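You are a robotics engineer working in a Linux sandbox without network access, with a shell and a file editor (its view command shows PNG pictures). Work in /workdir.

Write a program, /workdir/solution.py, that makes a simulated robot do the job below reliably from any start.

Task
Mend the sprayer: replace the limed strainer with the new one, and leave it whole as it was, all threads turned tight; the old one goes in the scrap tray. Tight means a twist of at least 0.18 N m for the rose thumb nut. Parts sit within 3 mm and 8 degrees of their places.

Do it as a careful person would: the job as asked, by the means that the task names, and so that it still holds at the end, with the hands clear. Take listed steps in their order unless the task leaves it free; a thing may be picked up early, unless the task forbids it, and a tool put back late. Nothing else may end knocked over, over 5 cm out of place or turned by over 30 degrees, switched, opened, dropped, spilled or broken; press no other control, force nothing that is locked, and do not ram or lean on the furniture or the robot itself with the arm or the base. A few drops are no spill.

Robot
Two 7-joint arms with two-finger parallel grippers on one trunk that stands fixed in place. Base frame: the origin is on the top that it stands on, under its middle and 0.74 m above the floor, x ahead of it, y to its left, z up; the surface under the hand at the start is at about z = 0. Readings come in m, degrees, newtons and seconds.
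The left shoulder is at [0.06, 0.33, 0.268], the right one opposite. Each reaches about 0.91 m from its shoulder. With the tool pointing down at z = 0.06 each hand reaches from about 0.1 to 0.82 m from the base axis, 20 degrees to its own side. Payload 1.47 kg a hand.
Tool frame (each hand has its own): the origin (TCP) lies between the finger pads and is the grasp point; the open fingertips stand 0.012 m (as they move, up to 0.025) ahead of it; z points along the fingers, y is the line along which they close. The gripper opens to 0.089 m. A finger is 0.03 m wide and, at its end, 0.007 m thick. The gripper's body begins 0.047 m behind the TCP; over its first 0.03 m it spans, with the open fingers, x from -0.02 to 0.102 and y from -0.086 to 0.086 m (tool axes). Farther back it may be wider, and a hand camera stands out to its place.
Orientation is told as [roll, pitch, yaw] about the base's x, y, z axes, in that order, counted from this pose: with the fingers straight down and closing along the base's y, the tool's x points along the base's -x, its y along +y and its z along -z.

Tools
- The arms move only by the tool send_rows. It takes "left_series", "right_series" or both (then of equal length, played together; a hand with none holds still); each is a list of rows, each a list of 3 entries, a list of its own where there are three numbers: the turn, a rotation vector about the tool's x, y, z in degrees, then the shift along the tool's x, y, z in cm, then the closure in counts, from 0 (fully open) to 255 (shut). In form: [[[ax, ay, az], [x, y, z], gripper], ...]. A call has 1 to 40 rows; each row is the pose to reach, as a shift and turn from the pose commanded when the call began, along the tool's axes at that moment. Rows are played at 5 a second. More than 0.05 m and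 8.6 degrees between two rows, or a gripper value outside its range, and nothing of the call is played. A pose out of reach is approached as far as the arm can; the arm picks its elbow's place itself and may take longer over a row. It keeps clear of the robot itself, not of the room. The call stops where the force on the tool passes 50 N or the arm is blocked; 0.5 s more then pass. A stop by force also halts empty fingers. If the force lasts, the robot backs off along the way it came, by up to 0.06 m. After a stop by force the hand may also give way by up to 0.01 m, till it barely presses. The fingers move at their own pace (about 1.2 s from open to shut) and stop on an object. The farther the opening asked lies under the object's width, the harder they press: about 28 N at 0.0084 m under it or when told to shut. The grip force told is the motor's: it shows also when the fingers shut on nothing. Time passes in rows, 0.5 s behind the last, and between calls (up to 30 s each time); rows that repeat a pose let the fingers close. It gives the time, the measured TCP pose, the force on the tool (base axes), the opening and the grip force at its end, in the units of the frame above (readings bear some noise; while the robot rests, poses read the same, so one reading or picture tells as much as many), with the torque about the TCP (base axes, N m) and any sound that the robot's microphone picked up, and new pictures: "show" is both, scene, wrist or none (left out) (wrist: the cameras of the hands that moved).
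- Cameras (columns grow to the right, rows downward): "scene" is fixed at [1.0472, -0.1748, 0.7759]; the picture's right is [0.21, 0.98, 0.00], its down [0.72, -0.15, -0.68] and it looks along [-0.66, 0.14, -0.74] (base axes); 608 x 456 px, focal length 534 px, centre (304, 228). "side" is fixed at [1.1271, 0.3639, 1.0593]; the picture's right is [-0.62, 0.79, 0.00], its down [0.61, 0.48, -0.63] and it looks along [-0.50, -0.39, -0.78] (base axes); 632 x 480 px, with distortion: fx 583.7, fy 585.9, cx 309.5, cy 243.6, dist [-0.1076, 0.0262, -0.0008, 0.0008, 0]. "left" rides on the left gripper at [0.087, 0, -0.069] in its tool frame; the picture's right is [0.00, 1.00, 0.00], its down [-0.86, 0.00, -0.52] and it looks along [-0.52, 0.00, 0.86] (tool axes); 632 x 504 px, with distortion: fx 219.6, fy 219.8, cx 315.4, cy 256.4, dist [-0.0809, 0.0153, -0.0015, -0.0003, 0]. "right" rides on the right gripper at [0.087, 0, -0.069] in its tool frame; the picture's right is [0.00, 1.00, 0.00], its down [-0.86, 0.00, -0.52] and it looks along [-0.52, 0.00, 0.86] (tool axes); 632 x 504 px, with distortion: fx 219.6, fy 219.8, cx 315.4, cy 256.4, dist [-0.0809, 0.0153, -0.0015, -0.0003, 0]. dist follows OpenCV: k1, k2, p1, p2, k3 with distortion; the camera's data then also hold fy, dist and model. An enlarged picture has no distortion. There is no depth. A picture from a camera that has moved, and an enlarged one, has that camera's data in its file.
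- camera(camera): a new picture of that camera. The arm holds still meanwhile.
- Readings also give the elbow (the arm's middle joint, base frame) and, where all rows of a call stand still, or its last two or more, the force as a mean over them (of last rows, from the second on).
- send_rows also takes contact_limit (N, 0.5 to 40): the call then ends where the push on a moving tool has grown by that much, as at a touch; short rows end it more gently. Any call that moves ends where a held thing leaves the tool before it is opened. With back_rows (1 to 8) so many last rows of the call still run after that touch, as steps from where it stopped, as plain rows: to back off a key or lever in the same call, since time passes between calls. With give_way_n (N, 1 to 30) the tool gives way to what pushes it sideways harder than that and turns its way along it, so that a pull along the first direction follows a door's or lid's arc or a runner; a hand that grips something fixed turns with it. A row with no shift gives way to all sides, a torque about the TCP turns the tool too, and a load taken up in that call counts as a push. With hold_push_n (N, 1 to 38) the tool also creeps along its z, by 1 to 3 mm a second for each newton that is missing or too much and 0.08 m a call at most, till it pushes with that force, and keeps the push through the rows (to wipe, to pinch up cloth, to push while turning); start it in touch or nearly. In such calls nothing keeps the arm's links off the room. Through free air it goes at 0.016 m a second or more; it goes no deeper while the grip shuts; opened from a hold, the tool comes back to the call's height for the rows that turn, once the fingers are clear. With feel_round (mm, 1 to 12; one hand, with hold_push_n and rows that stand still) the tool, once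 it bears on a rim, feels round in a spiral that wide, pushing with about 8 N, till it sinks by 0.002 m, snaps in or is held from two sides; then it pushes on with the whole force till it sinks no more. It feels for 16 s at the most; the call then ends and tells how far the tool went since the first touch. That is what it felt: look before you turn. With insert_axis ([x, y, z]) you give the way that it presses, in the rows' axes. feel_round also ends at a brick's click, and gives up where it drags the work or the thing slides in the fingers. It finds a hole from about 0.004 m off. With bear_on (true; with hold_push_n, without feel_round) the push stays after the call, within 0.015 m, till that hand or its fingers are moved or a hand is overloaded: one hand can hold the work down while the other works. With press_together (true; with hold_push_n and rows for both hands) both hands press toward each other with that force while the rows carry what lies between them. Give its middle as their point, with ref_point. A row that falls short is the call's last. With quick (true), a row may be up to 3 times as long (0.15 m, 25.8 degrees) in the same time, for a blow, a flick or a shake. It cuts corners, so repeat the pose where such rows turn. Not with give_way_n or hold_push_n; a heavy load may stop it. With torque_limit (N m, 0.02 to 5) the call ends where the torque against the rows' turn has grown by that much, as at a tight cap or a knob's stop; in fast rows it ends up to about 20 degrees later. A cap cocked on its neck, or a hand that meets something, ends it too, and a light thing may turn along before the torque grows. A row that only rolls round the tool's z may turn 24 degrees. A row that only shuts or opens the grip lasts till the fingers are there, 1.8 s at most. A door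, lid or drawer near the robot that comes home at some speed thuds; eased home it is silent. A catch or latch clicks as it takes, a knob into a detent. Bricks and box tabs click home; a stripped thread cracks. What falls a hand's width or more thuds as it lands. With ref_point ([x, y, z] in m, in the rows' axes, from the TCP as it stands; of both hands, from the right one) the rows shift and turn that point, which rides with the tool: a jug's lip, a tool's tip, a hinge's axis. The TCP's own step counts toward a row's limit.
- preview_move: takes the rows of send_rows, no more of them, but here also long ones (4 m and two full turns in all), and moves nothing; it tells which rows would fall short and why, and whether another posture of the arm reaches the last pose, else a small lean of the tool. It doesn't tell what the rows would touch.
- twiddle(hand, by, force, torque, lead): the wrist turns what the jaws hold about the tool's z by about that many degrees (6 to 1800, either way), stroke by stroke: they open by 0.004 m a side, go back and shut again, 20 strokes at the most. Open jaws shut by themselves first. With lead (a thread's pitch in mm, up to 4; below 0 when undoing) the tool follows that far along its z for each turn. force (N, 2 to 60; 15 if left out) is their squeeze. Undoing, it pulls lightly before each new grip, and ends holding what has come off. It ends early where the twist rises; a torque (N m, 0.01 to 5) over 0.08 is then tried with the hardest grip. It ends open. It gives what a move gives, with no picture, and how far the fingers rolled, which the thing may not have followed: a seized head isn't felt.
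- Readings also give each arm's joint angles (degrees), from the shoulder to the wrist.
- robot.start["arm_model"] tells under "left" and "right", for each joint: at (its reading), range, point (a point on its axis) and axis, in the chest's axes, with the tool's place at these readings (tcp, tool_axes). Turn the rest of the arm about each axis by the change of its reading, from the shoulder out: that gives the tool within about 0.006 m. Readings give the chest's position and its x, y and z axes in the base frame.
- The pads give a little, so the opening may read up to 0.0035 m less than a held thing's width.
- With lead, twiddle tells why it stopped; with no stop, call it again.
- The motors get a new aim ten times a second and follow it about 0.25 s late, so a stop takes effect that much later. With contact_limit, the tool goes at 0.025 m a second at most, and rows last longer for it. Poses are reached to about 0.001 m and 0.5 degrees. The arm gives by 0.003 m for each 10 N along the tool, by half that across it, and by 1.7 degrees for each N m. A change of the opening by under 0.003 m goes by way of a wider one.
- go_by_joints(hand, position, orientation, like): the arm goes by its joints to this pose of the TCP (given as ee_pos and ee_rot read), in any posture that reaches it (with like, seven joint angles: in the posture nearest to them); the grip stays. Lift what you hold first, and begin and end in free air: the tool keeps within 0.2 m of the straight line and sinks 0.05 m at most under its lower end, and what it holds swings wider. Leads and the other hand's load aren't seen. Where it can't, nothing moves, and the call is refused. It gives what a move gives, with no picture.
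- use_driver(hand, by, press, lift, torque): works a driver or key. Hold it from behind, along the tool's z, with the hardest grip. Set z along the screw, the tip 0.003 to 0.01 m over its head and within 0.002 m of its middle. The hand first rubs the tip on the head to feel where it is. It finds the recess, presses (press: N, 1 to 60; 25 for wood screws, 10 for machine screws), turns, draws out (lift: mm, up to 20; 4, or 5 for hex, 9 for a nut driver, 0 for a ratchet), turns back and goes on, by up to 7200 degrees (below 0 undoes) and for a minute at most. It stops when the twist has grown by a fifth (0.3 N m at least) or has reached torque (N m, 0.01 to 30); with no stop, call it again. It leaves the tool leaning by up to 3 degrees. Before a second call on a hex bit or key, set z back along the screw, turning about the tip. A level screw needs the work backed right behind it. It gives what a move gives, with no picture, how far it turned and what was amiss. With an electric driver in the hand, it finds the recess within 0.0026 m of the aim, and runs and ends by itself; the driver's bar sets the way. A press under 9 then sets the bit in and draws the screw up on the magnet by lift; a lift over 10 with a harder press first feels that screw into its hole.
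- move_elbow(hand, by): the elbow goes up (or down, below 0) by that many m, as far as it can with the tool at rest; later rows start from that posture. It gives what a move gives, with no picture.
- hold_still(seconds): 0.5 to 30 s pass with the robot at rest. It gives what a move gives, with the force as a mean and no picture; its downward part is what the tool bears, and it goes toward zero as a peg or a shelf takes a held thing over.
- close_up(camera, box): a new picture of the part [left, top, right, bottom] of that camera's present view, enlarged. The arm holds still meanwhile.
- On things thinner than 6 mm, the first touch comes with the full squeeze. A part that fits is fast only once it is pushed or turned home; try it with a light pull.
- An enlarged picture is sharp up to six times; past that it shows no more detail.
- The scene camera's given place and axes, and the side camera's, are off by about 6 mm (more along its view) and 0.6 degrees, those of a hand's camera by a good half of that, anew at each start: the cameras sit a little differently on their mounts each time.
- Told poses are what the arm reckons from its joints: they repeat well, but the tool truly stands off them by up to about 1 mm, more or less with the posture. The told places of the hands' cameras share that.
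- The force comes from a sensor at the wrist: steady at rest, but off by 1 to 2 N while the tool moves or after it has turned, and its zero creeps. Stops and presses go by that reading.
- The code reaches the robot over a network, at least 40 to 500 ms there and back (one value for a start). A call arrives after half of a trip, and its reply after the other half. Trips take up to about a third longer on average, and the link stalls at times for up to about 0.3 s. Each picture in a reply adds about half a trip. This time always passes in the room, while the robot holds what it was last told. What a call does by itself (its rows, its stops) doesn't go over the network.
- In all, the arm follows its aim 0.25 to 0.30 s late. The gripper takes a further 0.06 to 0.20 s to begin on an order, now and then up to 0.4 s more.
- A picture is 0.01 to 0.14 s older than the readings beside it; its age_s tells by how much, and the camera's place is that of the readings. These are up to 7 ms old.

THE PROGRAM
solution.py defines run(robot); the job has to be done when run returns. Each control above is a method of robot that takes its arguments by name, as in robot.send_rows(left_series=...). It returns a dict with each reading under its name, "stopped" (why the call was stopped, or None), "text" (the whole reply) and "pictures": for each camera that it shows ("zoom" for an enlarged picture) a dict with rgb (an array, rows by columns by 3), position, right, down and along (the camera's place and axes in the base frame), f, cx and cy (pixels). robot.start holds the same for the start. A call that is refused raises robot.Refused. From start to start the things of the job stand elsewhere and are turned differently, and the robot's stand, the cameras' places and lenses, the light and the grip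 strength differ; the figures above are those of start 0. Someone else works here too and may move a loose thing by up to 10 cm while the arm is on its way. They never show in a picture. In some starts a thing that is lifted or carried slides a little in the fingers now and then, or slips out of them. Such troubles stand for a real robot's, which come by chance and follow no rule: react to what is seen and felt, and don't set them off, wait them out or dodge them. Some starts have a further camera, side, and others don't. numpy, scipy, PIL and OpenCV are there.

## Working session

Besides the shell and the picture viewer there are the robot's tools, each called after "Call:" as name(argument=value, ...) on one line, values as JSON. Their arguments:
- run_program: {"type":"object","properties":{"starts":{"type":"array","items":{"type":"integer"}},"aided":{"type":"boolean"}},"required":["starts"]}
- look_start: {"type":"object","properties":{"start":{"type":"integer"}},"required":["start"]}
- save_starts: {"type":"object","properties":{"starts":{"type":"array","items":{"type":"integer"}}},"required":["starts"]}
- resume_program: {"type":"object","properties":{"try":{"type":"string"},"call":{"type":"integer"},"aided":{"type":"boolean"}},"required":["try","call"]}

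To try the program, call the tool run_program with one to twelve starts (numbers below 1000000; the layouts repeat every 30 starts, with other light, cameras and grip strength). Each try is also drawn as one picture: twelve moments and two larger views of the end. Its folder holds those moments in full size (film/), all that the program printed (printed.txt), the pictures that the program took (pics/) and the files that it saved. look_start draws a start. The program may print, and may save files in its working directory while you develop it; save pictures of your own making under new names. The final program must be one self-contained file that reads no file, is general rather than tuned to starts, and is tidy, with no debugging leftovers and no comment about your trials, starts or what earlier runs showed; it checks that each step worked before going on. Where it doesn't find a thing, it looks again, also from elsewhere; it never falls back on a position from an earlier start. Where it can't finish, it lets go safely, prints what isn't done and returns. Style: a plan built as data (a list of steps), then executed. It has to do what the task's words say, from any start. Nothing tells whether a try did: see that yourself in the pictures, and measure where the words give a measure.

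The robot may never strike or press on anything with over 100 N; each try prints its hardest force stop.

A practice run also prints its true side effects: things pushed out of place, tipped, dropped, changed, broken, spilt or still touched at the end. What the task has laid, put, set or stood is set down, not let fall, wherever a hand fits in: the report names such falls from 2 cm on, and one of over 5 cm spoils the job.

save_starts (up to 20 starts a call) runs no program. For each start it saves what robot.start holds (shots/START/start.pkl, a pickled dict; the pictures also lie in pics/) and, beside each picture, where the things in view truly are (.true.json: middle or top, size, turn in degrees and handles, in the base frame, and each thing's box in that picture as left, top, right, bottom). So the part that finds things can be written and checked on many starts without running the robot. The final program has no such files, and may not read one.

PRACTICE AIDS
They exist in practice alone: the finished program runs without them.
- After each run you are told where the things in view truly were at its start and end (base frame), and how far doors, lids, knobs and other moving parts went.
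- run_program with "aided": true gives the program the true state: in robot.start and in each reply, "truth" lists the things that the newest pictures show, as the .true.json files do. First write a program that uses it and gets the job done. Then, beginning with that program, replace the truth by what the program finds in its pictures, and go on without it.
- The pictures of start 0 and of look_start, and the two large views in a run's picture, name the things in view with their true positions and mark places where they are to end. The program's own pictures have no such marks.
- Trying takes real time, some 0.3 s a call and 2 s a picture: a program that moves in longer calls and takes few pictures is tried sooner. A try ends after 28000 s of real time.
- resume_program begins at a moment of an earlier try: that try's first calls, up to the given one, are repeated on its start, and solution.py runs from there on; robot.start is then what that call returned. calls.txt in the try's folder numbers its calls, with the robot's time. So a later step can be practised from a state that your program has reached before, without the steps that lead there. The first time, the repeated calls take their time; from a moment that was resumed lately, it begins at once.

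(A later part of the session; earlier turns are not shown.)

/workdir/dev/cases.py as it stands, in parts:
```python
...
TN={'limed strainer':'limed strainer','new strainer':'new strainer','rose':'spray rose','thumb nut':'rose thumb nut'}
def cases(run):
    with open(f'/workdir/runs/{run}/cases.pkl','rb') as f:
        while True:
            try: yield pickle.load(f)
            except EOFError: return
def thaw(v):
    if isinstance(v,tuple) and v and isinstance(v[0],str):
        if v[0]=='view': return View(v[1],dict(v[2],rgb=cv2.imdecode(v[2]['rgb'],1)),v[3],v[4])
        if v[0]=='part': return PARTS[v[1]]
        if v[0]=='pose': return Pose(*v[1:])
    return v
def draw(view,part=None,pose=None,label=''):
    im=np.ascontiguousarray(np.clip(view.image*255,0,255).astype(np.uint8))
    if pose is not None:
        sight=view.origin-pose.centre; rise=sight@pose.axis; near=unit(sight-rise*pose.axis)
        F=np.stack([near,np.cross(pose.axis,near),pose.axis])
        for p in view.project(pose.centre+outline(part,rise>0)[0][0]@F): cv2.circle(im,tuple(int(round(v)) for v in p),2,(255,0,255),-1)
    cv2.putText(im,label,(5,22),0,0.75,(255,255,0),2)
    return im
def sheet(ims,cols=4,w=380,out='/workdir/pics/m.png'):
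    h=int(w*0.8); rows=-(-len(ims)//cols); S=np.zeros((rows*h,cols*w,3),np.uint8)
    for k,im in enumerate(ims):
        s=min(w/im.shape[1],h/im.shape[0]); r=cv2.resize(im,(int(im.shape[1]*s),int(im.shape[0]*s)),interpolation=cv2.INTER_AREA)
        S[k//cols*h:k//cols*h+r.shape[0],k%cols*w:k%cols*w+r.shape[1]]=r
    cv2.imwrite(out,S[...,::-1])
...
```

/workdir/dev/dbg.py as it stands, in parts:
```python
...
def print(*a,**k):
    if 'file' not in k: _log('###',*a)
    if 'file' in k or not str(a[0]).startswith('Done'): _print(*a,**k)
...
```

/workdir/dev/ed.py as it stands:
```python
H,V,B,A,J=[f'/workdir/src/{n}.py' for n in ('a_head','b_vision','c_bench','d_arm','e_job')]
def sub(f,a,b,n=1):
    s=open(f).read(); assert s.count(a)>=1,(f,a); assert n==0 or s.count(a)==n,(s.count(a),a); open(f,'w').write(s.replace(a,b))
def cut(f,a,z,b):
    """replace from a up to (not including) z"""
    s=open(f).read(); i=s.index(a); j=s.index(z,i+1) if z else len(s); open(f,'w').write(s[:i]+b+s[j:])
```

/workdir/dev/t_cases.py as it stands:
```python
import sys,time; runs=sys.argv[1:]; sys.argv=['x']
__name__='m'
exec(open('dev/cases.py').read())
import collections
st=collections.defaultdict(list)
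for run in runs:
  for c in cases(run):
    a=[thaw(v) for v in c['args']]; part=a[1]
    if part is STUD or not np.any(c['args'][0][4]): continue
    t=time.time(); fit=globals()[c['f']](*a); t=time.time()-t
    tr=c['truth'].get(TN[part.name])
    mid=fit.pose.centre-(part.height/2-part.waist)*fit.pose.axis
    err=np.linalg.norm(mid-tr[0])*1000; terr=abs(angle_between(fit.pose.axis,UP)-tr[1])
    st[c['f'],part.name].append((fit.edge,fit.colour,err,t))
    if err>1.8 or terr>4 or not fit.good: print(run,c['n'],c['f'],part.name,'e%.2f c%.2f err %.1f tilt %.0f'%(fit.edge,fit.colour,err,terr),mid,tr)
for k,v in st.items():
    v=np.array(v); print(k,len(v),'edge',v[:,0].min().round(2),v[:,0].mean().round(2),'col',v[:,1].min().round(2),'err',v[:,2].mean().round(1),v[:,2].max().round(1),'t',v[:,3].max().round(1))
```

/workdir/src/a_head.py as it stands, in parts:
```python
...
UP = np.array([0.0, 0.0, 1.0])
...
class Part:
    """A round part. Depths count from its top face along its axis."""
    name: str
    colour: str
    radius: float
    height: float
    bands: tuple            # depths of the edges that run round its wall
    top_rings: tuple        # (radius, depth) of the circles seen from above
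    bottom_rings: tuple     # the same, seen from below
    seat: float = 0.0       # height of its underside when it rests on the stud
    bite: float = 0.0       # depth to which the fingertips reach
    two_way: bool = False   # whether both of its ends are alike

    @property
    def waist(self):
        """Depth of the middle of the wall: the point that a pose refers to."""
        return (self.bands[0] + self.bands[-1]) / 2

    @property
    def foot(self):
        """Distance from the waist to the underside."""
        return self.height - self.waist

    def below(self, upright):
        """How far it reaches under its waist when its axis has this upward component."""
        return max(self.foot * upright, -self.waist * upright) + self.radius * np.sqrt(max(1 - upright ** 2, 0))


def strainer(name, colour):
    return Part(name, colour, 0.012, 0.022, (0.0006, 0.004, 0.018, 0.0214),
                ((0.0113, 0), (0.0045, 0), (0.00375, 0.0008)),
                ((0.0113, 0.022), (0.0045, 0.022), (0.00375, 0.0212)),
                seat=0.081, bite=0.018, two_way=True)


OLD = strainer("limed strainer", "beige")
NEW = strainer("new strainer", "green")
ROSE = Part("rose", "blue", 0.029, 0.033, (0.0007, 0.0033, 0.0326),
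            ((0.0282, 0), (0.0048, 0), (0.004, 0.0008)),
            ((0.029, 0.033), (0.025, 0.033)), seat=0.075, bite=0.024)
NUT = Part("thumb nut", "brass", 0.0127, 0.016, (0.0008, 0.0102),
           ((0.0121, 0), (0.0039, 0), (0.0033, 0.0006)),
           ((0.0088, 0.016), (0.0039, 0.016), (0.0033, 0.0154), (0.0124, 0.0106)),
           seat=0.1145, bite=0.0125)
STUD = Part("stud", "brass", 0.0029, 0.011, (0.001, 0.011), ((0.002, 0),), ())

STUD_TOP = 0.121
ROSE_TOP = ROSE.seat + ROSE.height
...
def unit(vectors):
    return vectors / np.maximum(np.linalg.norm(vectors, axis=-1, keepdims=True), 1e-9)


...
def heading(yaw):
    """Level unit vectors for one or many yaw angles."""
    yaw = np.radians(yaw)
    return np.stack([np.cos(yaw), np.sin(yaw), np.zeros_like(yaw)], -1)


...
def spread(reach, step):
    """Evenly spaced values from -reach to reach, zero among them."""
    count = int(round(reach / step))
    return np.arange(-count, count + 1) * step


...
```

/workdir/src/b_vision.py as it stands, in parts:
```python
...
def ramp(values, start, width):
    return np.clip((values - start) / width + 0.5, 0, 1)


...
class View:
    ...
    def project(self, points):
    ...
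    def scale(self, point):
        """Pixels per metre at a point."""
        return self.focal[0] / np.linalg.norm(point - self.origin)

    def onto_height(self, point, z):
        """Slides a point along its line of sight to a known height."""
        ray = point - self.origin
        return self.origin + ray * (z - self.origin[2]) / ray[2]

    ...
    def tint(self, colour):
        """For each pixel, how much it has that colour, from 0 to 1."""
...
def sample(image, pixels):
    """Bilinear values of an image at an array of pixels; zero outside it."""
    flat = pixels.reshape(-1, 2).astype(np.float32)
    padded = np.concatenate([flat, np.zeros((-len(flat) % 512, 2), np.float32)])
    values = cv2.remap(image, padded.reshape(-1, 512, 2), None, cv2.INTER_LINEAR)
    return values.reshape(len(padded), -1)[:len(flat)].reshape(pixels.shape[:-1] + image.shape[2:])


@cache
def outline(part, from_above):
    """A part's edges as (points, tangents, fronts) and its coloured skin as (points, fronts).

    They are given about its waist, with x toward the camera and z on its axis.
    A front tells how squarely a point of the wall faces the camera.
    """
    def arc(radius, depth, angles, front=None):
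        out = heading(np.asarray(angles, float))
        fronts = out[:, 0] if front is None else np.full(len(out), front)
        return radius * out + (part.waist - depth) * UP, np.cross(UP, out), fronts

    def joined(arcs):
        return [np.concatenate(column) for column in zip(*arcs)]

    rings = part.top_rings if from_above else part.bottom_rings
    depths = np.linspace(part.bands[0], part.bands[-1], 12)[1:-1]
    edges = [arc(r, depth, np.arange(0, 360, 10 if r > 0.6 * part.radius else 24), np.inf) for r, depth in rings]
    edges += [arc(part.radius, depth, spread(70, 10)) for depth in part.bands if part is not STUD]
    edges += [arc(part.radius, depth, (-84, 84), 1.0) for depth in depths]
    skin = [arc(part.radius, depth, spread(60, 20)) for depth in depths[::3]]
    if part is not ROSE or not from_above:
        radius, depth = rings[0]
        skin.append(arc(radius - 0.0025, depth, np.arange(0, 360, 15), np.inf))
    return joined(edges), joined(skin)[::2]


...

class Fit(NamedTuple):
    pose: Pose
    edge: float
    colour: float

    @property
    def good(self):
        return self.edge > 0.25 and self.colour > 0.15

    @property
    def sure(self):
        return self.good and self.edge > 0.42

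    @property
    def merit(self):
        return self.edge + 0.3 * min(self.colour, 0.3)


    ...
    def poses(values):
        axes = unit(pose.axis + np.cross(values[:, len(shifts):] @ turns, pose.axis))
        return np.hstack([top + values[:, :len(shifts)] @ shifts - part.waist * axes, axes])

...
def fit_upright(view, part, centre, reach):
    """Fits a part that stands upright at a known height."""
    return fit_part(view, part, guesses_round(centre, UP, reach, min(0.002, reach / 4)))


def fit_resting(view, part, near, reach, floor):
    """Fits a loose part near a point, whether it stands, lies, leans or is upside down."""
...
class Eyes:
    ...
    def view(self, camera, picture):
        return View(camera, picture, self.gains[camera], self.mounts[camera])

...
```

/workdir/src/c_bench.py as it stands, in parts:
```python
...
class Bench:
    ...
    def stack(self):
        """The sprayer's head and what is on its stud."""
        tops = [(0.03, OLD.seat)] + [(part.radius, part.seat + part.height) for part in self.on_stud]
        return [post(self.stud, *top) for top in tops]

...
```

View /workdir/pics/m.png

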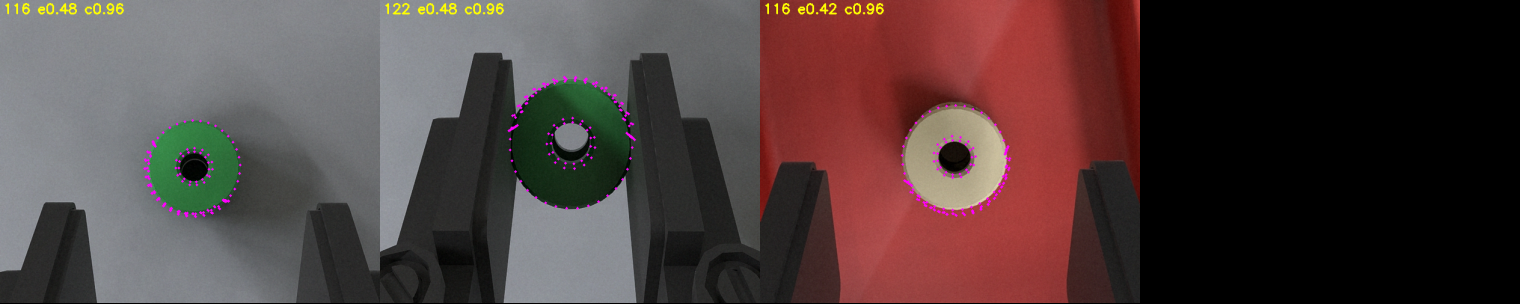

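```bash
cd /workdir && cat > /tmp/e.py <<'EOF'
exec(open('/workdir/dev/ed.py').read())
sub(H,'''    top_rings: tuple        # (radius, depth) of the circles seen from above
    bottom_rings: tuple     # the same, seen from below
''','''    rings: tuple            # (radius, depth) of the circles on its two faces
''')
cut(H,'def strainer(name','STUD_TOP = ','''def strainer(name, colour):
    rings = ((0.0113, 0), (0.0045, 0), (0.00375, 0.0008), (0.0113, 0.022), (0.0045, 0.022), (0.00375, 0.0212))
    return Part(name, colour, 0.012, 0.022, (0.0006, 0.004, 0.018, 0.0214), rings,
                seat=0.081, bite=0.018, two_way=True)


OLD = strainer("limed strainer", "beige")
NEW = strainer("new strainer", "green")
ROSE = Part("rose", "blue", 0.029, 0.033, (0.0007, 0.0033, 0.0326),
            ((0.0282, 0), (0.0048, 0), (0.004, 0.0008), (0.025, 0.033)), seat=0.075, bite=0.024)
NUT = Part("thumb nut", "brass", 0.0127, 0.016, (0.0008, 0.0102),
           ((0.0121, 0), (0.0039, 0), (0.0033, 0.0006), (0.0088, 0.016), (0.0039, 0.016), (0.0033, 0.0154)),
           seat=0.1145, bite=0.0125)
STUD = Part("stud", "brass", 0.0029, 0.011, (0.001, 0.011), ((0.002, 0),))

''')
cut(V,'@cache\ndef outline','class Fit(','''@cache
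def outline(part):
    """A part's edges and its coloured skin, each as points, tangents and normals.

    They are given about its waist, with x toward the camera and z on its axis.
    """
    def arc(radius, depth, angles, slope=0, facing=None):
        out, slope = heading(np.asarray(angles, float)), np.radians(slope * np.sign(part.waist - depth))
        normals = np.cos(slope) * (out if facing is None else heading(np.full(len(out), facing))) + np.sin(slope) * UP
        return radius * out + (part.waist - depth) * UP, np.cross(UP, out), normals

    round_about, depths = np.arange(0, 360, 10), np.linspace(part.bands[0], part.bands[-1], 12)[1:-1]
    edges = [arc(radius, depth, round_about[::1 if radius > 0.6 * part.radius else 3], 90)
             for radius, depth in part.rings]
    edges += [arc(part.radius, depth, (-84, 84), facing=0.0) for depth in depths]
    edges += [arc(part.radius, depth, spread(70, 10)) for depth in part.bands[1:-1]]
    if part is not STUD:
        edges += [arc(part.radius, depth, angles, slope) for depth in (part.bands[0], part.bands[-1])
                  for angles, slope in ((spread(70, 10), 0), (round_about[1::2], 40))]
    skin = [arc(part.radius, depth, spread(60, 20)) for depth in depths[::3]]
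    skin += [arc(radius - 0.0025, depth, round_about, 90) for radius, depth in part.rings
             if radius > 0.6 * part.radius and (part is not ROSE or depth > 0)]
    return [[np.concatenate(column) for column in zip(*arcs)] for arcs in (edges, skin)]


def match(view, part, poses, slack):
    """How well the edges and the colour agree with poses (rows of centre and axis)."""
    centres, axes = poses[:, :3], unit(poses[:, 3:])
    sight = view.origin - centres
    across = unit(np.cross(axes, sight) + 1e-9)
    frames = np.stack([np.cross(across, axes), across, axes], 1)
    eye = np.sum(frames * sight[:, None], 2)

    def pixels(points):
        return view.project(centres[:, None] + points @ frames)

    def visible_mean(values, points, normals, if_hidden):
        facing = (eye @ normals.T - np.sum(points * normals, 1)) / np.linalg.norm(eye, axis=1, keepdims=True)
        weights = ramp(facing, 0.12, 0.12)
        return ((weights * values).sum(1) + 2 * if_hidden) / (weights.sum(1) + 2)

    (points, tangents, normals), (skin, _, skin_normals) = outline(part)
    places = pixels(points)
    u, v = np.moveaxis(unit(pixels(points + 1e-4 * tangents) - places), -1, 0)
    found = sample(view.edges(slack * view.scale(np.round(centres.mean(0), 2))), places)
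    along = np.tanh(found[..., 0] * (v * v - u * u) - found[..., 1] * 2 * u * v)
    return (visible_mean(along, points, normals, 0.0),
            visible_mean(sample(view.tint(part.colour), pixels(skin)), skin, skin_normals, 0.5))


''')
sub('/workdir/dev/cases.py','''        for p in view.project(pose.centre+outline(part,rise>0)[0][0]@F): cv2''','''        P,_,N=outline(part)[0]; P=P[np.sum(unit(F@sight-P)*N,1)>0.12]
        for p in view.project(pose.centre+P@F): cv2''')
EOF
python3 /tmp/e.py && time python3 dev/t_cases.py 007_start0 008_start1 008_start3 008_start4 008_start16 008_start2 008_start6 2>&1 | cut -c1-200
```

```text
Traceback (most recent call last):
  File "/workdir/dev/t_cases.py", line 7, in <module>
    for c in cases(run):
             ~~~~~^^^^^
  File "<string>", line 7, in cases
FileNotFoundError: [Errno 2] No such file or directory: '/workdir/runs/007_start0/cases.pkl'
real	0m0.314s
user	0m0.479s
sys	0m0.030s
```

```bash
cd /workdir && time python3 dev/t_cases.py 008_start1 008_start3 008_start4 008_start16 008_start2 008_start6 2>&1 | cut -c1-200
```

```text
008_start1 116 fit_resting new strainer e0.42 c0.97 err 6.3 tilt 4 [ 0.8409 -0.0007  0.0168] ([0.843, -0.002, 0.011], 0, -98.0)
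008_start1 122 fit_held new strainer e0.40 c0.97 err 3.4 tilt 7 [ 0.8415 -0.0015  0.0451] ([0.843, -0.002, 0.042], 0, -98.0)
008_start1 152 fit_resting rose e0.05 c0.43 err 62.9 tilt 22 [0.5013 0.1977 0.0286] ([0.545, 0.154, 0.017], 0, 103.0)
008_start3 66 fit_held thumb nut e0.42 c0.85 err 1.9 tilt 0 [0.599  0.0509 0.1514] ([0.6, 0.05, 0.15], 0, 1.0)
008_start4 174 refine thumb nut e0.42 c0.66 err 2.0 tilt 0 [0.2017 0.0501 0.123 ] ([0.2, 0.05, 0.122], 0, 87.0)
008_start16 209 fit_held thumb nut e0.52 c0.74 err 1.9 tilt 1 [ 0.3803 -0.0697  0.0432] ([0.38, -0.069, 0.045], 1, -80.0)
('fit_part', 'thumb nut') 14 edge 0.47 0.49 col 0.69 err 0.5 0.7 t 0.1
('fit_held', 'thumb nut') 13 edge 0.38 0.44 col 0.45 err 1.1 1.9 t 0.3
('fit_resting', 'thumb nut') 14 edge 0.42 0.49 col 0.37 err 0.6 1.5 t 1.5
('fit_upright', 'rose') 16 edge 0.3 0.38 col 0.27 err 0.5 0.9 t 0.1
('fit_held', 'rose') 9 edge 0.38 0.42 col 0.56 err 0.9 1.1 t 0.3
('fit_resting', 'rose') 10 edge 0.05 0.4 col 0.43 err 7.0 62.9 t 1.3
('fit_upright', 'limed strainer') 5 edge 0.39 0.42 col 0.91 err 0.4 0.7 t 0.1
('fit_held', 'limed strainer') 5 edge 0.29 0.33 col 0.92 err 0.6 1.5 t 0.3
('fit_resting', 'limed strainer') 5 edge 0.34 0.44 col 0.56 err 0.5 1.0 t 1.3
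('fit_resting', 'new strainer') 6 edge 0.42 0.49 col 0.69 err 1.6 6.3 t 1.4
('fit_held', 'new strainer') 5 edge 0.39 0.43 col 0.25 err 1.4 3.4 t 0.3
('refine', 'new strainer') 4 edge 0.34 0.39 col 0.25 err 0.5 0.9 t 0.1
('fit_upright', 'new strainer') 4 edge 0.41 0.45 col 0.36 err 0.6 1.0 t 0.1
('refine', 'rose') 4 edge 0.37 0.41 col 0.59 err 0.8 1.0 t 0.1
('refine', 'thumb nut') 4 edge 0.42 0.44 col 0.43 err 1.5 2.0 t 0.1
('fit_upright', 'thumb nut') 4 edge 0.48 0.51 col 0.58 err 1.3 1.6 t 0.1
real	0m23.033s
user	0m30.402s
sys	0m0.731s
```

```bash
cd /workdir && cat > /tmp/v.py <<'EOF'
import sys; sys.argv=['x']; __name__='m'
exec(open('/workdir/dev/cases.py').read())
ims=[]
for c in cases('008_start1'):
    if c['n']==116:
        a=[thaw(v) for v in c['args']]; view,part,near,reach,floor=a
        f=fit_upright(view,part,view.onto_height(near,floor+part.foot),reach); print(f, view.scale(near), view.origin)
        p=view.project(f.pose.centre).astype(int)
        for im in (draw(view),draw(view,part,f.pose)): ims.append(im[p[1]-110:p[1]+110,p[0]-110:p[0]+110])
        e=np.linalg.norm(view._edge_field,axis=2); ims.append(np.repeat((np.clip(e,0,1)*255).astype(np.uint8)[...,None],3,2)[p[1]-110:p[1]+110,p[0]-110:p[0]+110])
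cv2.imwrite('/workdir/pics/m.png',cv2.resize(np.hstack(ims)[...,::-1],None,fx=2.2,fy=2.2))
EOF
python3 /tmp/v.py
```

```text
Fit(pose=Pose(centre=array([ 0.8422, -0.0014,  0.011 ]), axis=array([0., 0., 1.])), edge=0.36410996866969764, colour=0.9736842105263158) 6061.446151245241 [0.8314 0.0058 0.174 ]
```

View /workdir/pics/m.png

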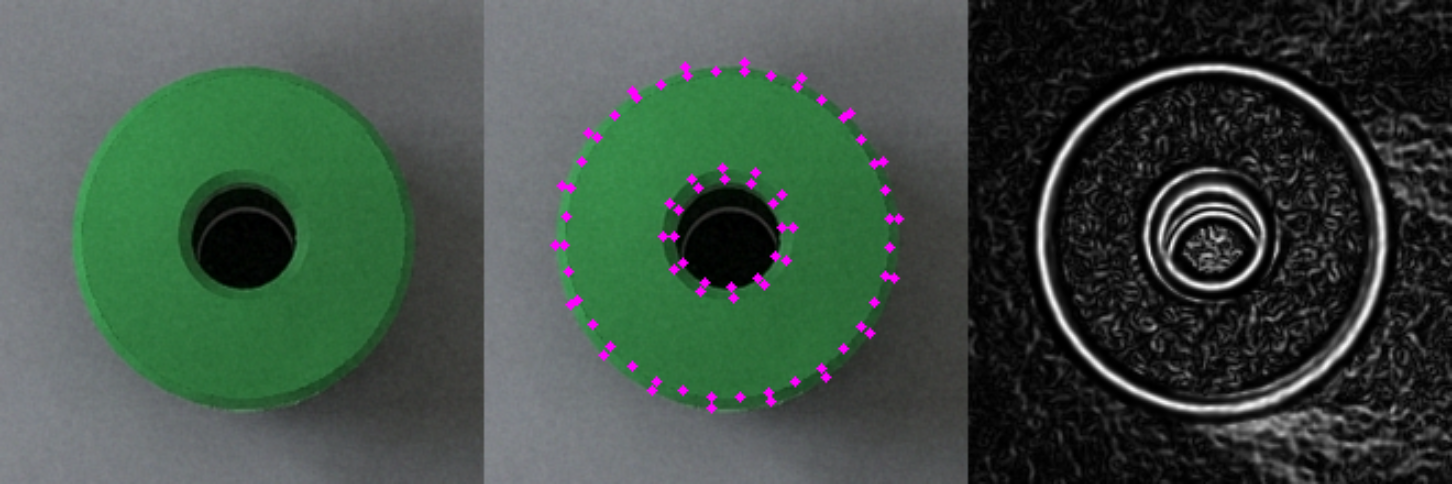

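```bash
cd /workdir && cat > /tmp/e.py <<'EOF'
exec(open('/workdir/dev/ed.py').read())
cut(V,'@cache\ndef outline','def match(','''@cache
def outline(part):
    """A part's edges and its coloured skin: points, tangents and the normals of the adjoining faces.

    They are given about its waist, with x toward the camera and z on its axis.
    """
    def arc(radius, depth, angles, slopes=(0, 0), fan=1.0):
        angles, slopes = np.asarray(angles, float), np.radians(slopes) * np.sign(part.waist - depth)
        normals = np.cos(slopes)[:, None] * heading(fan * angles)[:, None] + np.outer(np.sin(slopes), UP)
        return radius * heading(angles) + (part.waist - depth) * UP, heading(angles + 90), normals

    depths, rims = np.linspace(part.bands[0], part.bands[-1], 12)[1:-1], (part.bands[0], part.bands[-1])
    edges = [arc(radius, depth, range(0, 360, 24), (90, 90)) for radius, depth in part.rings]
    edges += [arc(part.radius, depth, range(0, 360, 10), (0, 45 * (depth in rims)))
              for depth in part.bands if part is not STUD]
    edges += [arc(part.radius, depth, (-84, 84), fan=0.0) for depth in depths]
    skin = [arc(part.radius, depth, spread(60, 20)) for depth in depths[::3]]
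    skin += [arc(radius - 0.0025, depth, range(0, 360, 15), (90, 90)) for radius, depth in part.rings
             if radius > 0.6 * part.radius and (part is not ROSE or depth > 0)]
    return [[np.concatenate(column) for column in zip(*arcs)] for arcs in (edges, skin)]


''')
sub(V,'''        facing = (eye @ normals.T - np.sum(points * normals, 1)) / np.linalg.norm(eye, axis=1, keepdims=True)
        weights = ramp(facing, 0.12, 0.12)
''','''        facing = np.max([eye @ face.T - np.sum(points * face, 1) for face in normals.swapaxes(0, 1)], 0)
        weights = ramp(facing / np.linalg.norm(eye, axis=1, keepdims=True), 0.12, 0.12)
''')
sub('/workdir/dev/cases.py','P=P[np.sum(unit(F@sight-P)*N,1)>0.12]','P=P[np.sum(unit(F@sight-P)[:,None]*N,2).max(1)>0.12]')
EOF
python3 /tmp/e.py && time python3 dev/t_cases.py 008_start1 008_start3 008_start4 008_start16 008_start2 008_start6 2>&1 | cut -c1-200
```

```text
008_start1 122 fit_held new strainer e0.42 c0.96 err 2.8 tilt 2 [ 0.8416 -0.0016  0.0397] ([0.843, -0.002, 0.042], 0, -98.0)
008_start1 152 fit_resting rose e0.04 c0.43 err 63.0 tilt 22 [0.5001 0.1967 0.0284] ([0.545, 0.154, 0.017], 0, 103.0)
008_start3 66 fit_held thumb nut e0.40 c0.83 err 2.0 tilt 0 [0.5989 0.0509 0.1514] ([0.6, 0.05, 0.15], 0, 1.0)
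008_start4 174 refine thumb nut e0.39 c0.66 err 2.0 tilt 0 [0.2017 0.0501 0.123 ] ([0.2, 0.05, 0.122], 0, 87.0)
008_start16 209 fit_held thumb nut e0.53 c0.66 err 1.9 tilt 1 [ 0.3803 -0.0697  0.0432] ([0.38, -0.069, 0.045], 1, -80.0)
('fit_part', 'thumb nut') 14 edge 0.47 0.5 col 0.7 err 0.5 0.7 t 0.1
('fit_held', 'thumb nut') 13 edge 0.34 0.43 col 0.49 err 1.1 2.0 t 0.3
('fit_resting', 'thumb nut') 14 edge 0.45 0.51 col 0.45 err 0.6 1.5 t 0.4
('fit_upright', 'rose') 16 edge 0.31 0.37 col 0.27 err 0.5 0.9 t 0.1
('fit_held', 'rose') 9 edge 0.35 0.39 col 0.56 err 0.9 1.1 t 0.3
('fit_resting', 'rose') 10 edge 0.04 0.39 col 0.43 err 7.0 63.0 t 1.8
('fit_upright', 'limed strainer') 5 edge 0.39 0.43 col 0.92 err 0.4 0.7 t 0.1
('fit_held', 'limed strainer') 5 edge 0.27 0.32 col 0.91 err 0.6 1.5 t 0.3
('fit_resting', 'limed strainer') 5 edge 0.42 0.47 col 0.46 err 0.6 1.0 t 1.4
('fit_resting', 'new strainer') 6 edge 0.44 0.5 col 0.7 err 0.8 1.2 t 0.1
('fit_held', 'new strainer') 5 edge 0.37 0.42 col 0.3 err 1.3 2.8 t 0.3
('refine', 'new strainer') 4 edge 0.32 0.37 col 0.29 err 0.5 1.0 t 0.1
('fit_upright', 'new strainer') 4 edge 0.42 0.45 col 0.4 err 0.6 1.0 t 0.1
('refine', 'rose') 4 edge 0.34 0.37 col 0.56 err 0.8 1.0 t 0.1
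('refine', 'thumb nut') 4 edge 0.38 0.42 col 0.47 err 1.5 2.0 t 0.1
('fit_upright', 'thumb nut') 4 edge 0.49 0.52 col 0.6 err 1.3 1.6 t 0.1
real	0m25.564s
user	0m33.340s
sys	0m0.825s
```

```bash
cd /workdir && cat > /tmp/v.py <<'EOF'
import sys; sys.argv=['x']; __name__='m'
exec(open('/workdir/dev/cases.py').read())
ims=[]
for run in ('008_start1','008_start4'):
  seen=set()
  for c in cases(run):
    a=[thaw(v) for v in c['args']]; view,part=a[:2]
    if part in (ROSE,OLD) and np.any(c['args'][0][4]) and (c['f'],part) not in seen and (part is ROSE or c['f']=='fit_held') and c['f']!='refine':
        seen.add((c['f'],part))
        f=globals()[c['f']](*a)
        ims.append(draw(view,part,f.pose,f"{c['n']} {f.edge:.2f}"))
sheet(ims,4,480)
EOF
python3 /tmp/v.py
```

```text
(no output)
```

View /workdir/pics/m.png

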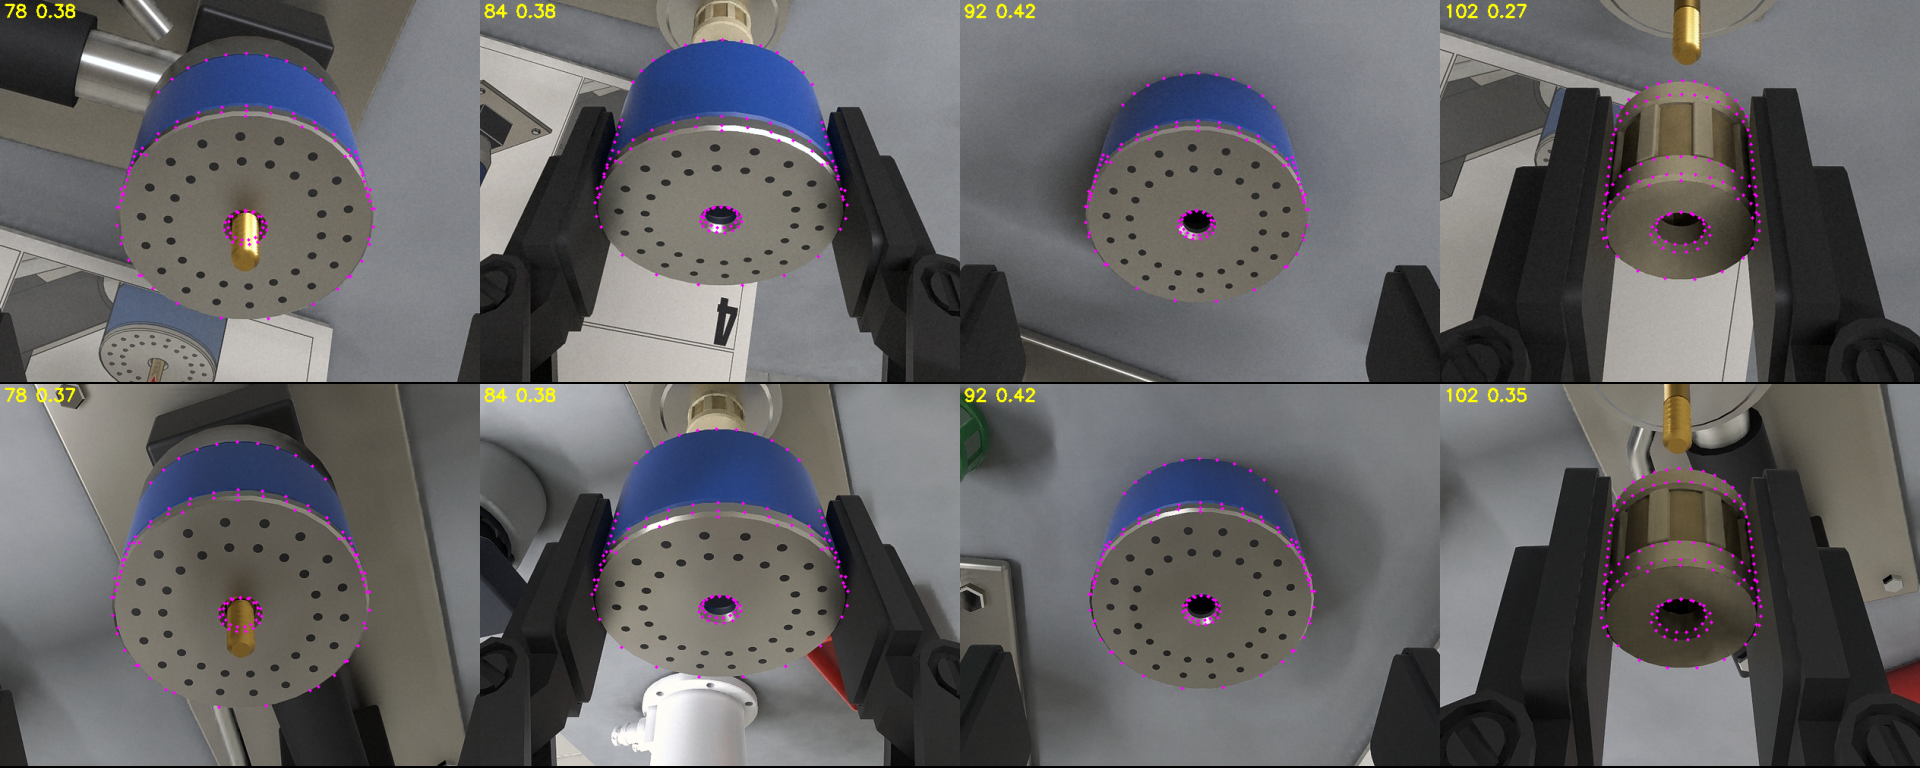

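```bash
cd /workdir && sed -i 's/edges = \[arc(radius, depth, range(0, 360, 24), (90, 90)) for radius, depth in part.rings\]/edges = [arc(radius, depth, range(0, 360, 18), (90, 90)) for radius, depth in part.rings]/' src/b_vision.py && cat > dev/t_false.py <<'EOF'
import sys,time; runs=sys.argv[1:]; sys.argv=['x']
__name__='m'
exec(open('/workdir/dev/cases.py').read())
import collections
st=collections.defaultdict(list)
for run in runs:
  for k,c in enumerate(cases(run)):
    if k%2: continue
    a=[thaw(v) for v in c['args']]; view,part=a[:2]
    if part is STUD or not np.any(c['args'][0][4]): continue
    tr=np.array(c['truth'][TN[part.name]][0])
    for other in (OLD,NEW,ROSE,NUT):
        if other is part: continue
        fit=fit_resting(view,other,tr,0.02,max(tr[2]-part.height/2,0))
        if np.linalg.norm(fit.pose.centre-c['truth'].get(TN[other.name],[[9,9,9]])[0])<0.012: continue
        st[other.name,part.name].append((round(fit.edge,2),round(fit.colour,2),run[-2:],c['n']))
for k,v in st.items():
    print(k,len(v),'max any',max(v),'max coloured',max([x for x in v if x[1]>0.15],default=None))
EOF
time python3 dev/t_false.py 008_start1 008_start4 008_start16;  python3 dev/t_cases.py 008_start1 008_start3 008_start4 008_start16 008_start2 008_start6 2>&1 | cut -c1-200
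```

```text
('limed strainer', 'thumb nut') 19 max any (0.37, 0.41, '16', 162) max coloured (0.37, 0.41, '16', 162)
('new strainer', 'thumb nut') 19 max any (0.37, 0.02, '16', 162) max coloured None
('rose', 'thumb nut') 19 max any (0.19, 0.5, '16', 203) max coloured (0.19, 0.5, '16', 203)
('limed strainer', 'rose') 9 max any (0.34, 0.06, '16', 158) max coloured (0.22, 0.3, '16', 84)
('new strainer', 'rose') 9 max any (0.31, 0.03, 't1', 176) max coloured None
('thumb nut', 'rose') 9 max any (0.29, 0.03, 't4', 148) max coloured (0.2, 0.3, 't1', 176)
('new strainer', 'limed strainer') 6 max any (0.52, 0.04, '16', 96) max coloured None
('rose', 'limed strainer') 6 max any (0.21, 0.42, '16', 96) max coloured (0.21, 0.42, '16', 96)
('thumb nut', 'limed strainer') 6 max any (0.43, 0.04, '16', 96) max coloured (0.24, 0.19, 't1', 96)
('limed strainer', 'new strainer') 7 max any (0.45, 0.02, '16', 138) max coloured None
('rose', 'new strainer') 7 max any (0.2, 0.5, 't1', 122) max coloured (0.2, 0.5, 't1', 122)
('thumb nut', 'new strainer') 7 max any (0.38, 0.04, 't1', 122) max coloured (0.28, 0.28, 't1', 148)
008_start1 152 fit_resting rose e0.04 c0.50 err 62.8 tilt 23 [0.5013 0.1972 0.0302] ([0.545, 0.154, 0.017], 0, 103.0)
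008_start3 66 fit_held thumb nut e0.41 c0.82 err 2.0 tilt 0 [0.599  0.051  0.1514] ([0.6, 0.05, 0.15], 0, 1.0)
008_start4 174 refine thumb nut e0.41 c0.66 err 2.0 tilt 0 [0.2017 0.0501 0.123 ] ([0.2, 0.05, 0.122], 0, 87.0)
008_start16 209 fit_held thumb nut e0.53 c0.66 err 1.9 tilt 1 [ 0.3803 -0.0697  0.0432] ([0.38, -0.069, 0.045], 1, -80.0)
('fit_part', 'thumb nut') 14 edge 0.46 0.5 col 0.7 err 0.5 0.7 t 0.1
('fit_held', 'thumb nut') 13 edge 0.36 0.44 col 0.49 err 1.2 2.0 t 0.3
('fit_resting', 'thumb nut') 14 edge 0.42 0.5 col 0.45 err 0.6 1.5 t 0.4
('fit_upright', 'rose') 16 edge 0.3 0.36 col 0.27 err 0.5 0.9 t 0.1
('fit_held', 'rose') 9 edge 0.35 0.39 col 0.56 err 0.9 1.1 t 0.3
('fit_resting', 'rose') 10 edge 0.04 0.39 col 0.48 err 7.0 62.8 t 1.8
('fit_upright', 'limed strainer') 5 edge 0.37 0.42 col 0.92 err 0.4 0.7 t 0.1
('fit_held', 'limed strainer') 5 edge 0.28 0.32 col 0.91 err 0.6 1.5 t 0.4
('fit_resting', 'limed strainer') 5 edge 0.41 0.46 col 0.46 err 0.6 1.0 t 1.4
('fit_resting', 'new strainer') 6 edge 0.42 0.49 col 0.7 err 0.8 1.2 t 1.7
('fit_held', 'new strainer') 5 edge 0.35 0.41 col 0.3 err 0.9 1.2 t 0.3
('refine', 'new strainer') 4 edge 0.33 0.37 col 0.29 err 0.5 0.9 t 0.1
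('fit_upright', 'new strainer') 4 edge 0.4 0.44 col 0.4 err 0.6 1.0 t 0.1
('refine', 'rose') 4 edge 0.32 0.36 col 0.57 err 0.7 0.9 t 0.1
('refine', 'thumb nut') 4 edge 0.4 0.43 col 0.47 err 1.5 2.0 t 0.1
('fit_upright', 'thumb nut') 4 edge 0.49 0.52 col 0.6 err 1.3 1.6 t 0.1
real	3m4.333s
user	4m40.299s
sys	0m7.527s
```

```bash
cd /workdir && cat > dev/t_geo.py <<'EOF'
import sys,time; which=sys.argv[1]; runs=sys.argv[2:]; sys.argv=['x']
__name__='m'
exec(open('/workdir/dev/cases.py').read())
import dataclasses
P=globals()[which]; data=[]
for run in runs:
  for k,c in enumerate(cases(run)):
    a=[thaw(v) for v in c['args']]; view,part=a[:2]
    if part is not P or not np.any(c['args'][0][4]): continue
    f=globals()[c['f']](*a)
    if f.good: data.append((view,f.pose))
print(len(data))
# per-circle scan: mean edge response of the circle (r,depth) on near / far half
def resp(r,d,angs):
    out=[]
    for view,pose in data:
        sight=view.origin-pose.centre; near=unit(sight-(sight@pose.axis)*pose.axis); F=np.stack([near,np.cross(pose.axis,near),pose.axis])
        pts=pose.centre+(r*heading(angs)+(P.waist-d)*UP)@F; px=view.project(pts)
        u,v=unit(view.project(pts+1e-4*heading(angs+90)@F)-px).T
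        e=sample(view.edges(0.0002*view.scale(pose.centre)),px)
        out.append(np.tanh(e[:,0]*(v*v-u*u)-e[:,1]*2*u*v).mean())
    return np.mean(out)
near,far,side=spread(50,10.0),180+spread(50,10.0),np.r_[90+spread(20,10.),-90+spread(20,10.)]
off=spread(0.0008,0.0002)
np.set_printoptions(precision=2)
for d in P.bands:
    print('band',d,'near(depth)',np.array([resp(P.radius,d+o,near) for o in off]))
print('band0 side(r)',np.array([resp(P.radius+o,P.bands[0],side) for o in off]))
for r,d in P.rings:
    if d<P.waist:
        for nm,an in (('near',near),('side',side),('far',far)): print('ring',r,d,nm,np.array([resp(r+o,d,an) for o in off]))
EOF
for p in ROSE NUT NEW; do python3 dev/t_geo.py $p 008_start1 008_start3 008_start4 008_start16 008_start2; done
```

```text
33
band 0.0007 near(depth) [0.28 0.35 0.44 0.51 0.53 0.5  0.43 0.36 0.31]
band 0.0033 near(depth) [0.49 0.57 0.63 0.67 0.66 0.61 0.53 0.43 0.35]
band 0.0326 near(depth) [0.59 0.62 0.62 0.61 0.59 0.55 0.51 0.46 0.41]
band0 side(r) [0.35 0.4  0.4  0.37 0.3  0.18 0.09 0.04 0.03]
ring 0.0282 0 near [0.02 0.09 0.26 0.45 0.5  0.36 0.18 0.17 0.31]
ring 0.0282 0 side [0.06 0.12 0.23 0.35 0.4  0.37 0.32 0.26 0.18]
ring 0.0282 0 far [0.26 0.39 0.49 0.53 0.5  0.4  0.27 0.15 0.07]
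ring 0.0048 0 near [0.19 0.28 0.4  0.51 0.56 0.5  0.36 0.19 0.07]
ring 0.0048 0 side [0.05 0.05 0.13 0.3  0.43 0.4  0.24 0.09 0.02]
ring 0.0048 0 far [-0.1  -0.04  0.04  0.13  0.18  0.16  0.09  0.01 -0.03]
ring 0.004 0.0008 near [0.15 0.25 0.36 0.47 0.53 0.54 0.47 0.34 0.19]
ring 0.004 0.0008 side [0.32 0.35 0.33 0.24 0.14 0.11 0.18 0.3  0.38]
ring 0.004 0.0008 far [ 0.18  0.11  0.03 -0.05 -0.09 -0.12 -0.13 -0.12 -0.07]
46
band 0.0008 near(depth) [0.26 0.3  0.36 0.41 0.42 0.38 0.3  0.22 0.15]
band 0.0102 near(depth) [0.27 0.34 0.41 0.47 0.5  0.49 0.46 0.4  0.33]
band0 side(r) [0.22 0.34 0.45 0.52 0.5  0.39 0.24 0.12 0.06]
ring 0.0121 0 near [0.03 0.08 0.21 0.36 0.44 0.38 0.28 0.26 0.34]
ring 0.0121 0 side [0.04 0.07 0.16 0.3  0.43 0.5  0.48 0.39 0.27]
ring 0.0121 0 far [0.11 0.23 0.41 0.57 0.65 0.6  0.45 0.27 0.13]
ring 0.0039 0 near [0.06 0.21 0.41 0.55 0.53 0.37 0.18 0.06 0.02]
ring 0.0039 0 side [0.41 0.44 0.39 0.37 0.36 0.27 0.13 0.04 0.01]
ring 0.0039 0 far [0.32 0.21 0.2  0.27 0.35 0.34 0.24 0.13 0.05]
ring 0.0033 0.0006 near [0.01 0.11 0.24 0.39 0.5  0.49 0.35 0.17 0.06]
ring 0.0033 0.0006 side [0.2  0.19 0.27 0.44 0.53 0.49 0.4  0.33 0.24]
ring 0.0033 0.0006 far [0.06 0.18 0.35 0.48 0.49 0.37 0.23 0.19 0.25]
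19
band 0.0006 near(depth) [0.23 0.25 0.33 0.41 0.47 0.48 0.42 0.34 0.24]
band 0.004 near(depth) [0.12 0.16 0.23 0.29 0.35 0.37 0.34 0.28 0.2 ]
band 0.018 near(depth) [0.36 0.42 0.46 0.47 0.44 0.39 0.32 0.25 0.2 ]
band 0.0214 near(depth) [0.41 0.49 0.55 0.58 0.57 0.54 0.48 0.4  0.33]
band0 side(r) [0.31 0.37 0.43 0.5  0.46 0.31 0.14 0.05 0.02]
ring 0.0113 0 near [0.01 0.09 0.24 0.41 0.47 0.38 0.25 0.22 0.31]
ring 0.0113 0 side [0.03 0.06 0.16 0.3  0.39 0.44 0.46 0.42 0.3 ]
ring 0.0113 0 far [0.06 0.15 0.27 0.39 0.44 0.43 0.32 0.17 0.05]
ring 0.0045 0 near [0.2  0.36 0.49 0.53 0.47 0.34 0.18 0.06 0.  ]
ring 0.0045 0 side [0.38 0.3  0.31 0.45 0.53 0.42 0.18 0.05 0.01]
ring 0.0045 0 far [-0.01  0.    0.07  0.17  0.23  0.18  0.07 -0.01 -0.05]
ring 0.00375 0.0008 near [0.05 0.17 0.37 0.55 0.6  0.5  0.32 0.17 0.08]
ring 0.00375 0.0008 side [0.17 0.26 0.38 0.48 0.47 0.37 0.33 0.4  0.43]
ring 0.00375 0.0008 far [ 0.03  0.1   0.19  0.23  0.19  0.09  0.   -0.02  0.03]
```

```bash
cd /workdir && cat > /tmp/e.py <<'EOF'
exec(open('/workdir/dev/ed.py').read())
cut(H,'ROSE = Part(','NUT = Part','''ROSE = Part("rose", "blue", 0.0287, 0.033, (0.0007, 0.0032, 0.0322),
            ((0.028, 0), (0.0048, 0), (0.025, 0.033)), seat=0.075, bite=0.024)
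''')
EOF
python3 /tmp/e.py;  python3 dev/t_cases.py 008_start1 008_start3 008_start4 008_start16 008_start2 008_start6 2>&1 | grep rose | cut -c1-200; ls shots/6/pics; python3 - <<'EOF'
from PIL import Image
import glob
fs=sorted(glob.glob('/workdir/shots/6/pics/*.png')); ims=[Image.open(f) for f in fs]; print(fs)
S=Image.new('RGB',(1280,1010))
for k,im in enumerate(ims): S.paste(im,(k%2*640,k//2*505))
S.save('/workdir/pics/m.png')
EOF
```

```text
008_start1 152 fit_resting rose e0.05 c0.40 err 62.6 tilt 22 [0.502  0.1976 0.0298] ([0.545, 0.154, 0.017], 0, 103.0)
('fit_upright', 'rose') 16 edge 0.34 0.39 col 0.26 err 0.7 1.0 t 0.1
('fit_held', 'rose') 9 edge 0.4 0.43 col 0.52 err 0.8 1.1 t 0.2
('fit_resting', 'rose') 10 edge 0.05 0.4 col 0.4 err 6.9 62.6 t 1.5
('refine', 'rose') 4 edge 0.33 0.39 col 0.6 err 0.8 1.0 t 0.0
000_left.json
000_left.png
000_left.true.json
000_right.json
000_right.png
000_right.true.json
000_scene.json
000_scene.png
000_scene.true.json
000_side.json
000_side.png
000_side.true.json
['/workdir/shots/6/pics/000_left.png', '/workdir/shots/6/pics/000_right.png', '/workdir/shots/6/pics/000_scene.png', '/workdir/shots/6/pics/000_side.png']
```

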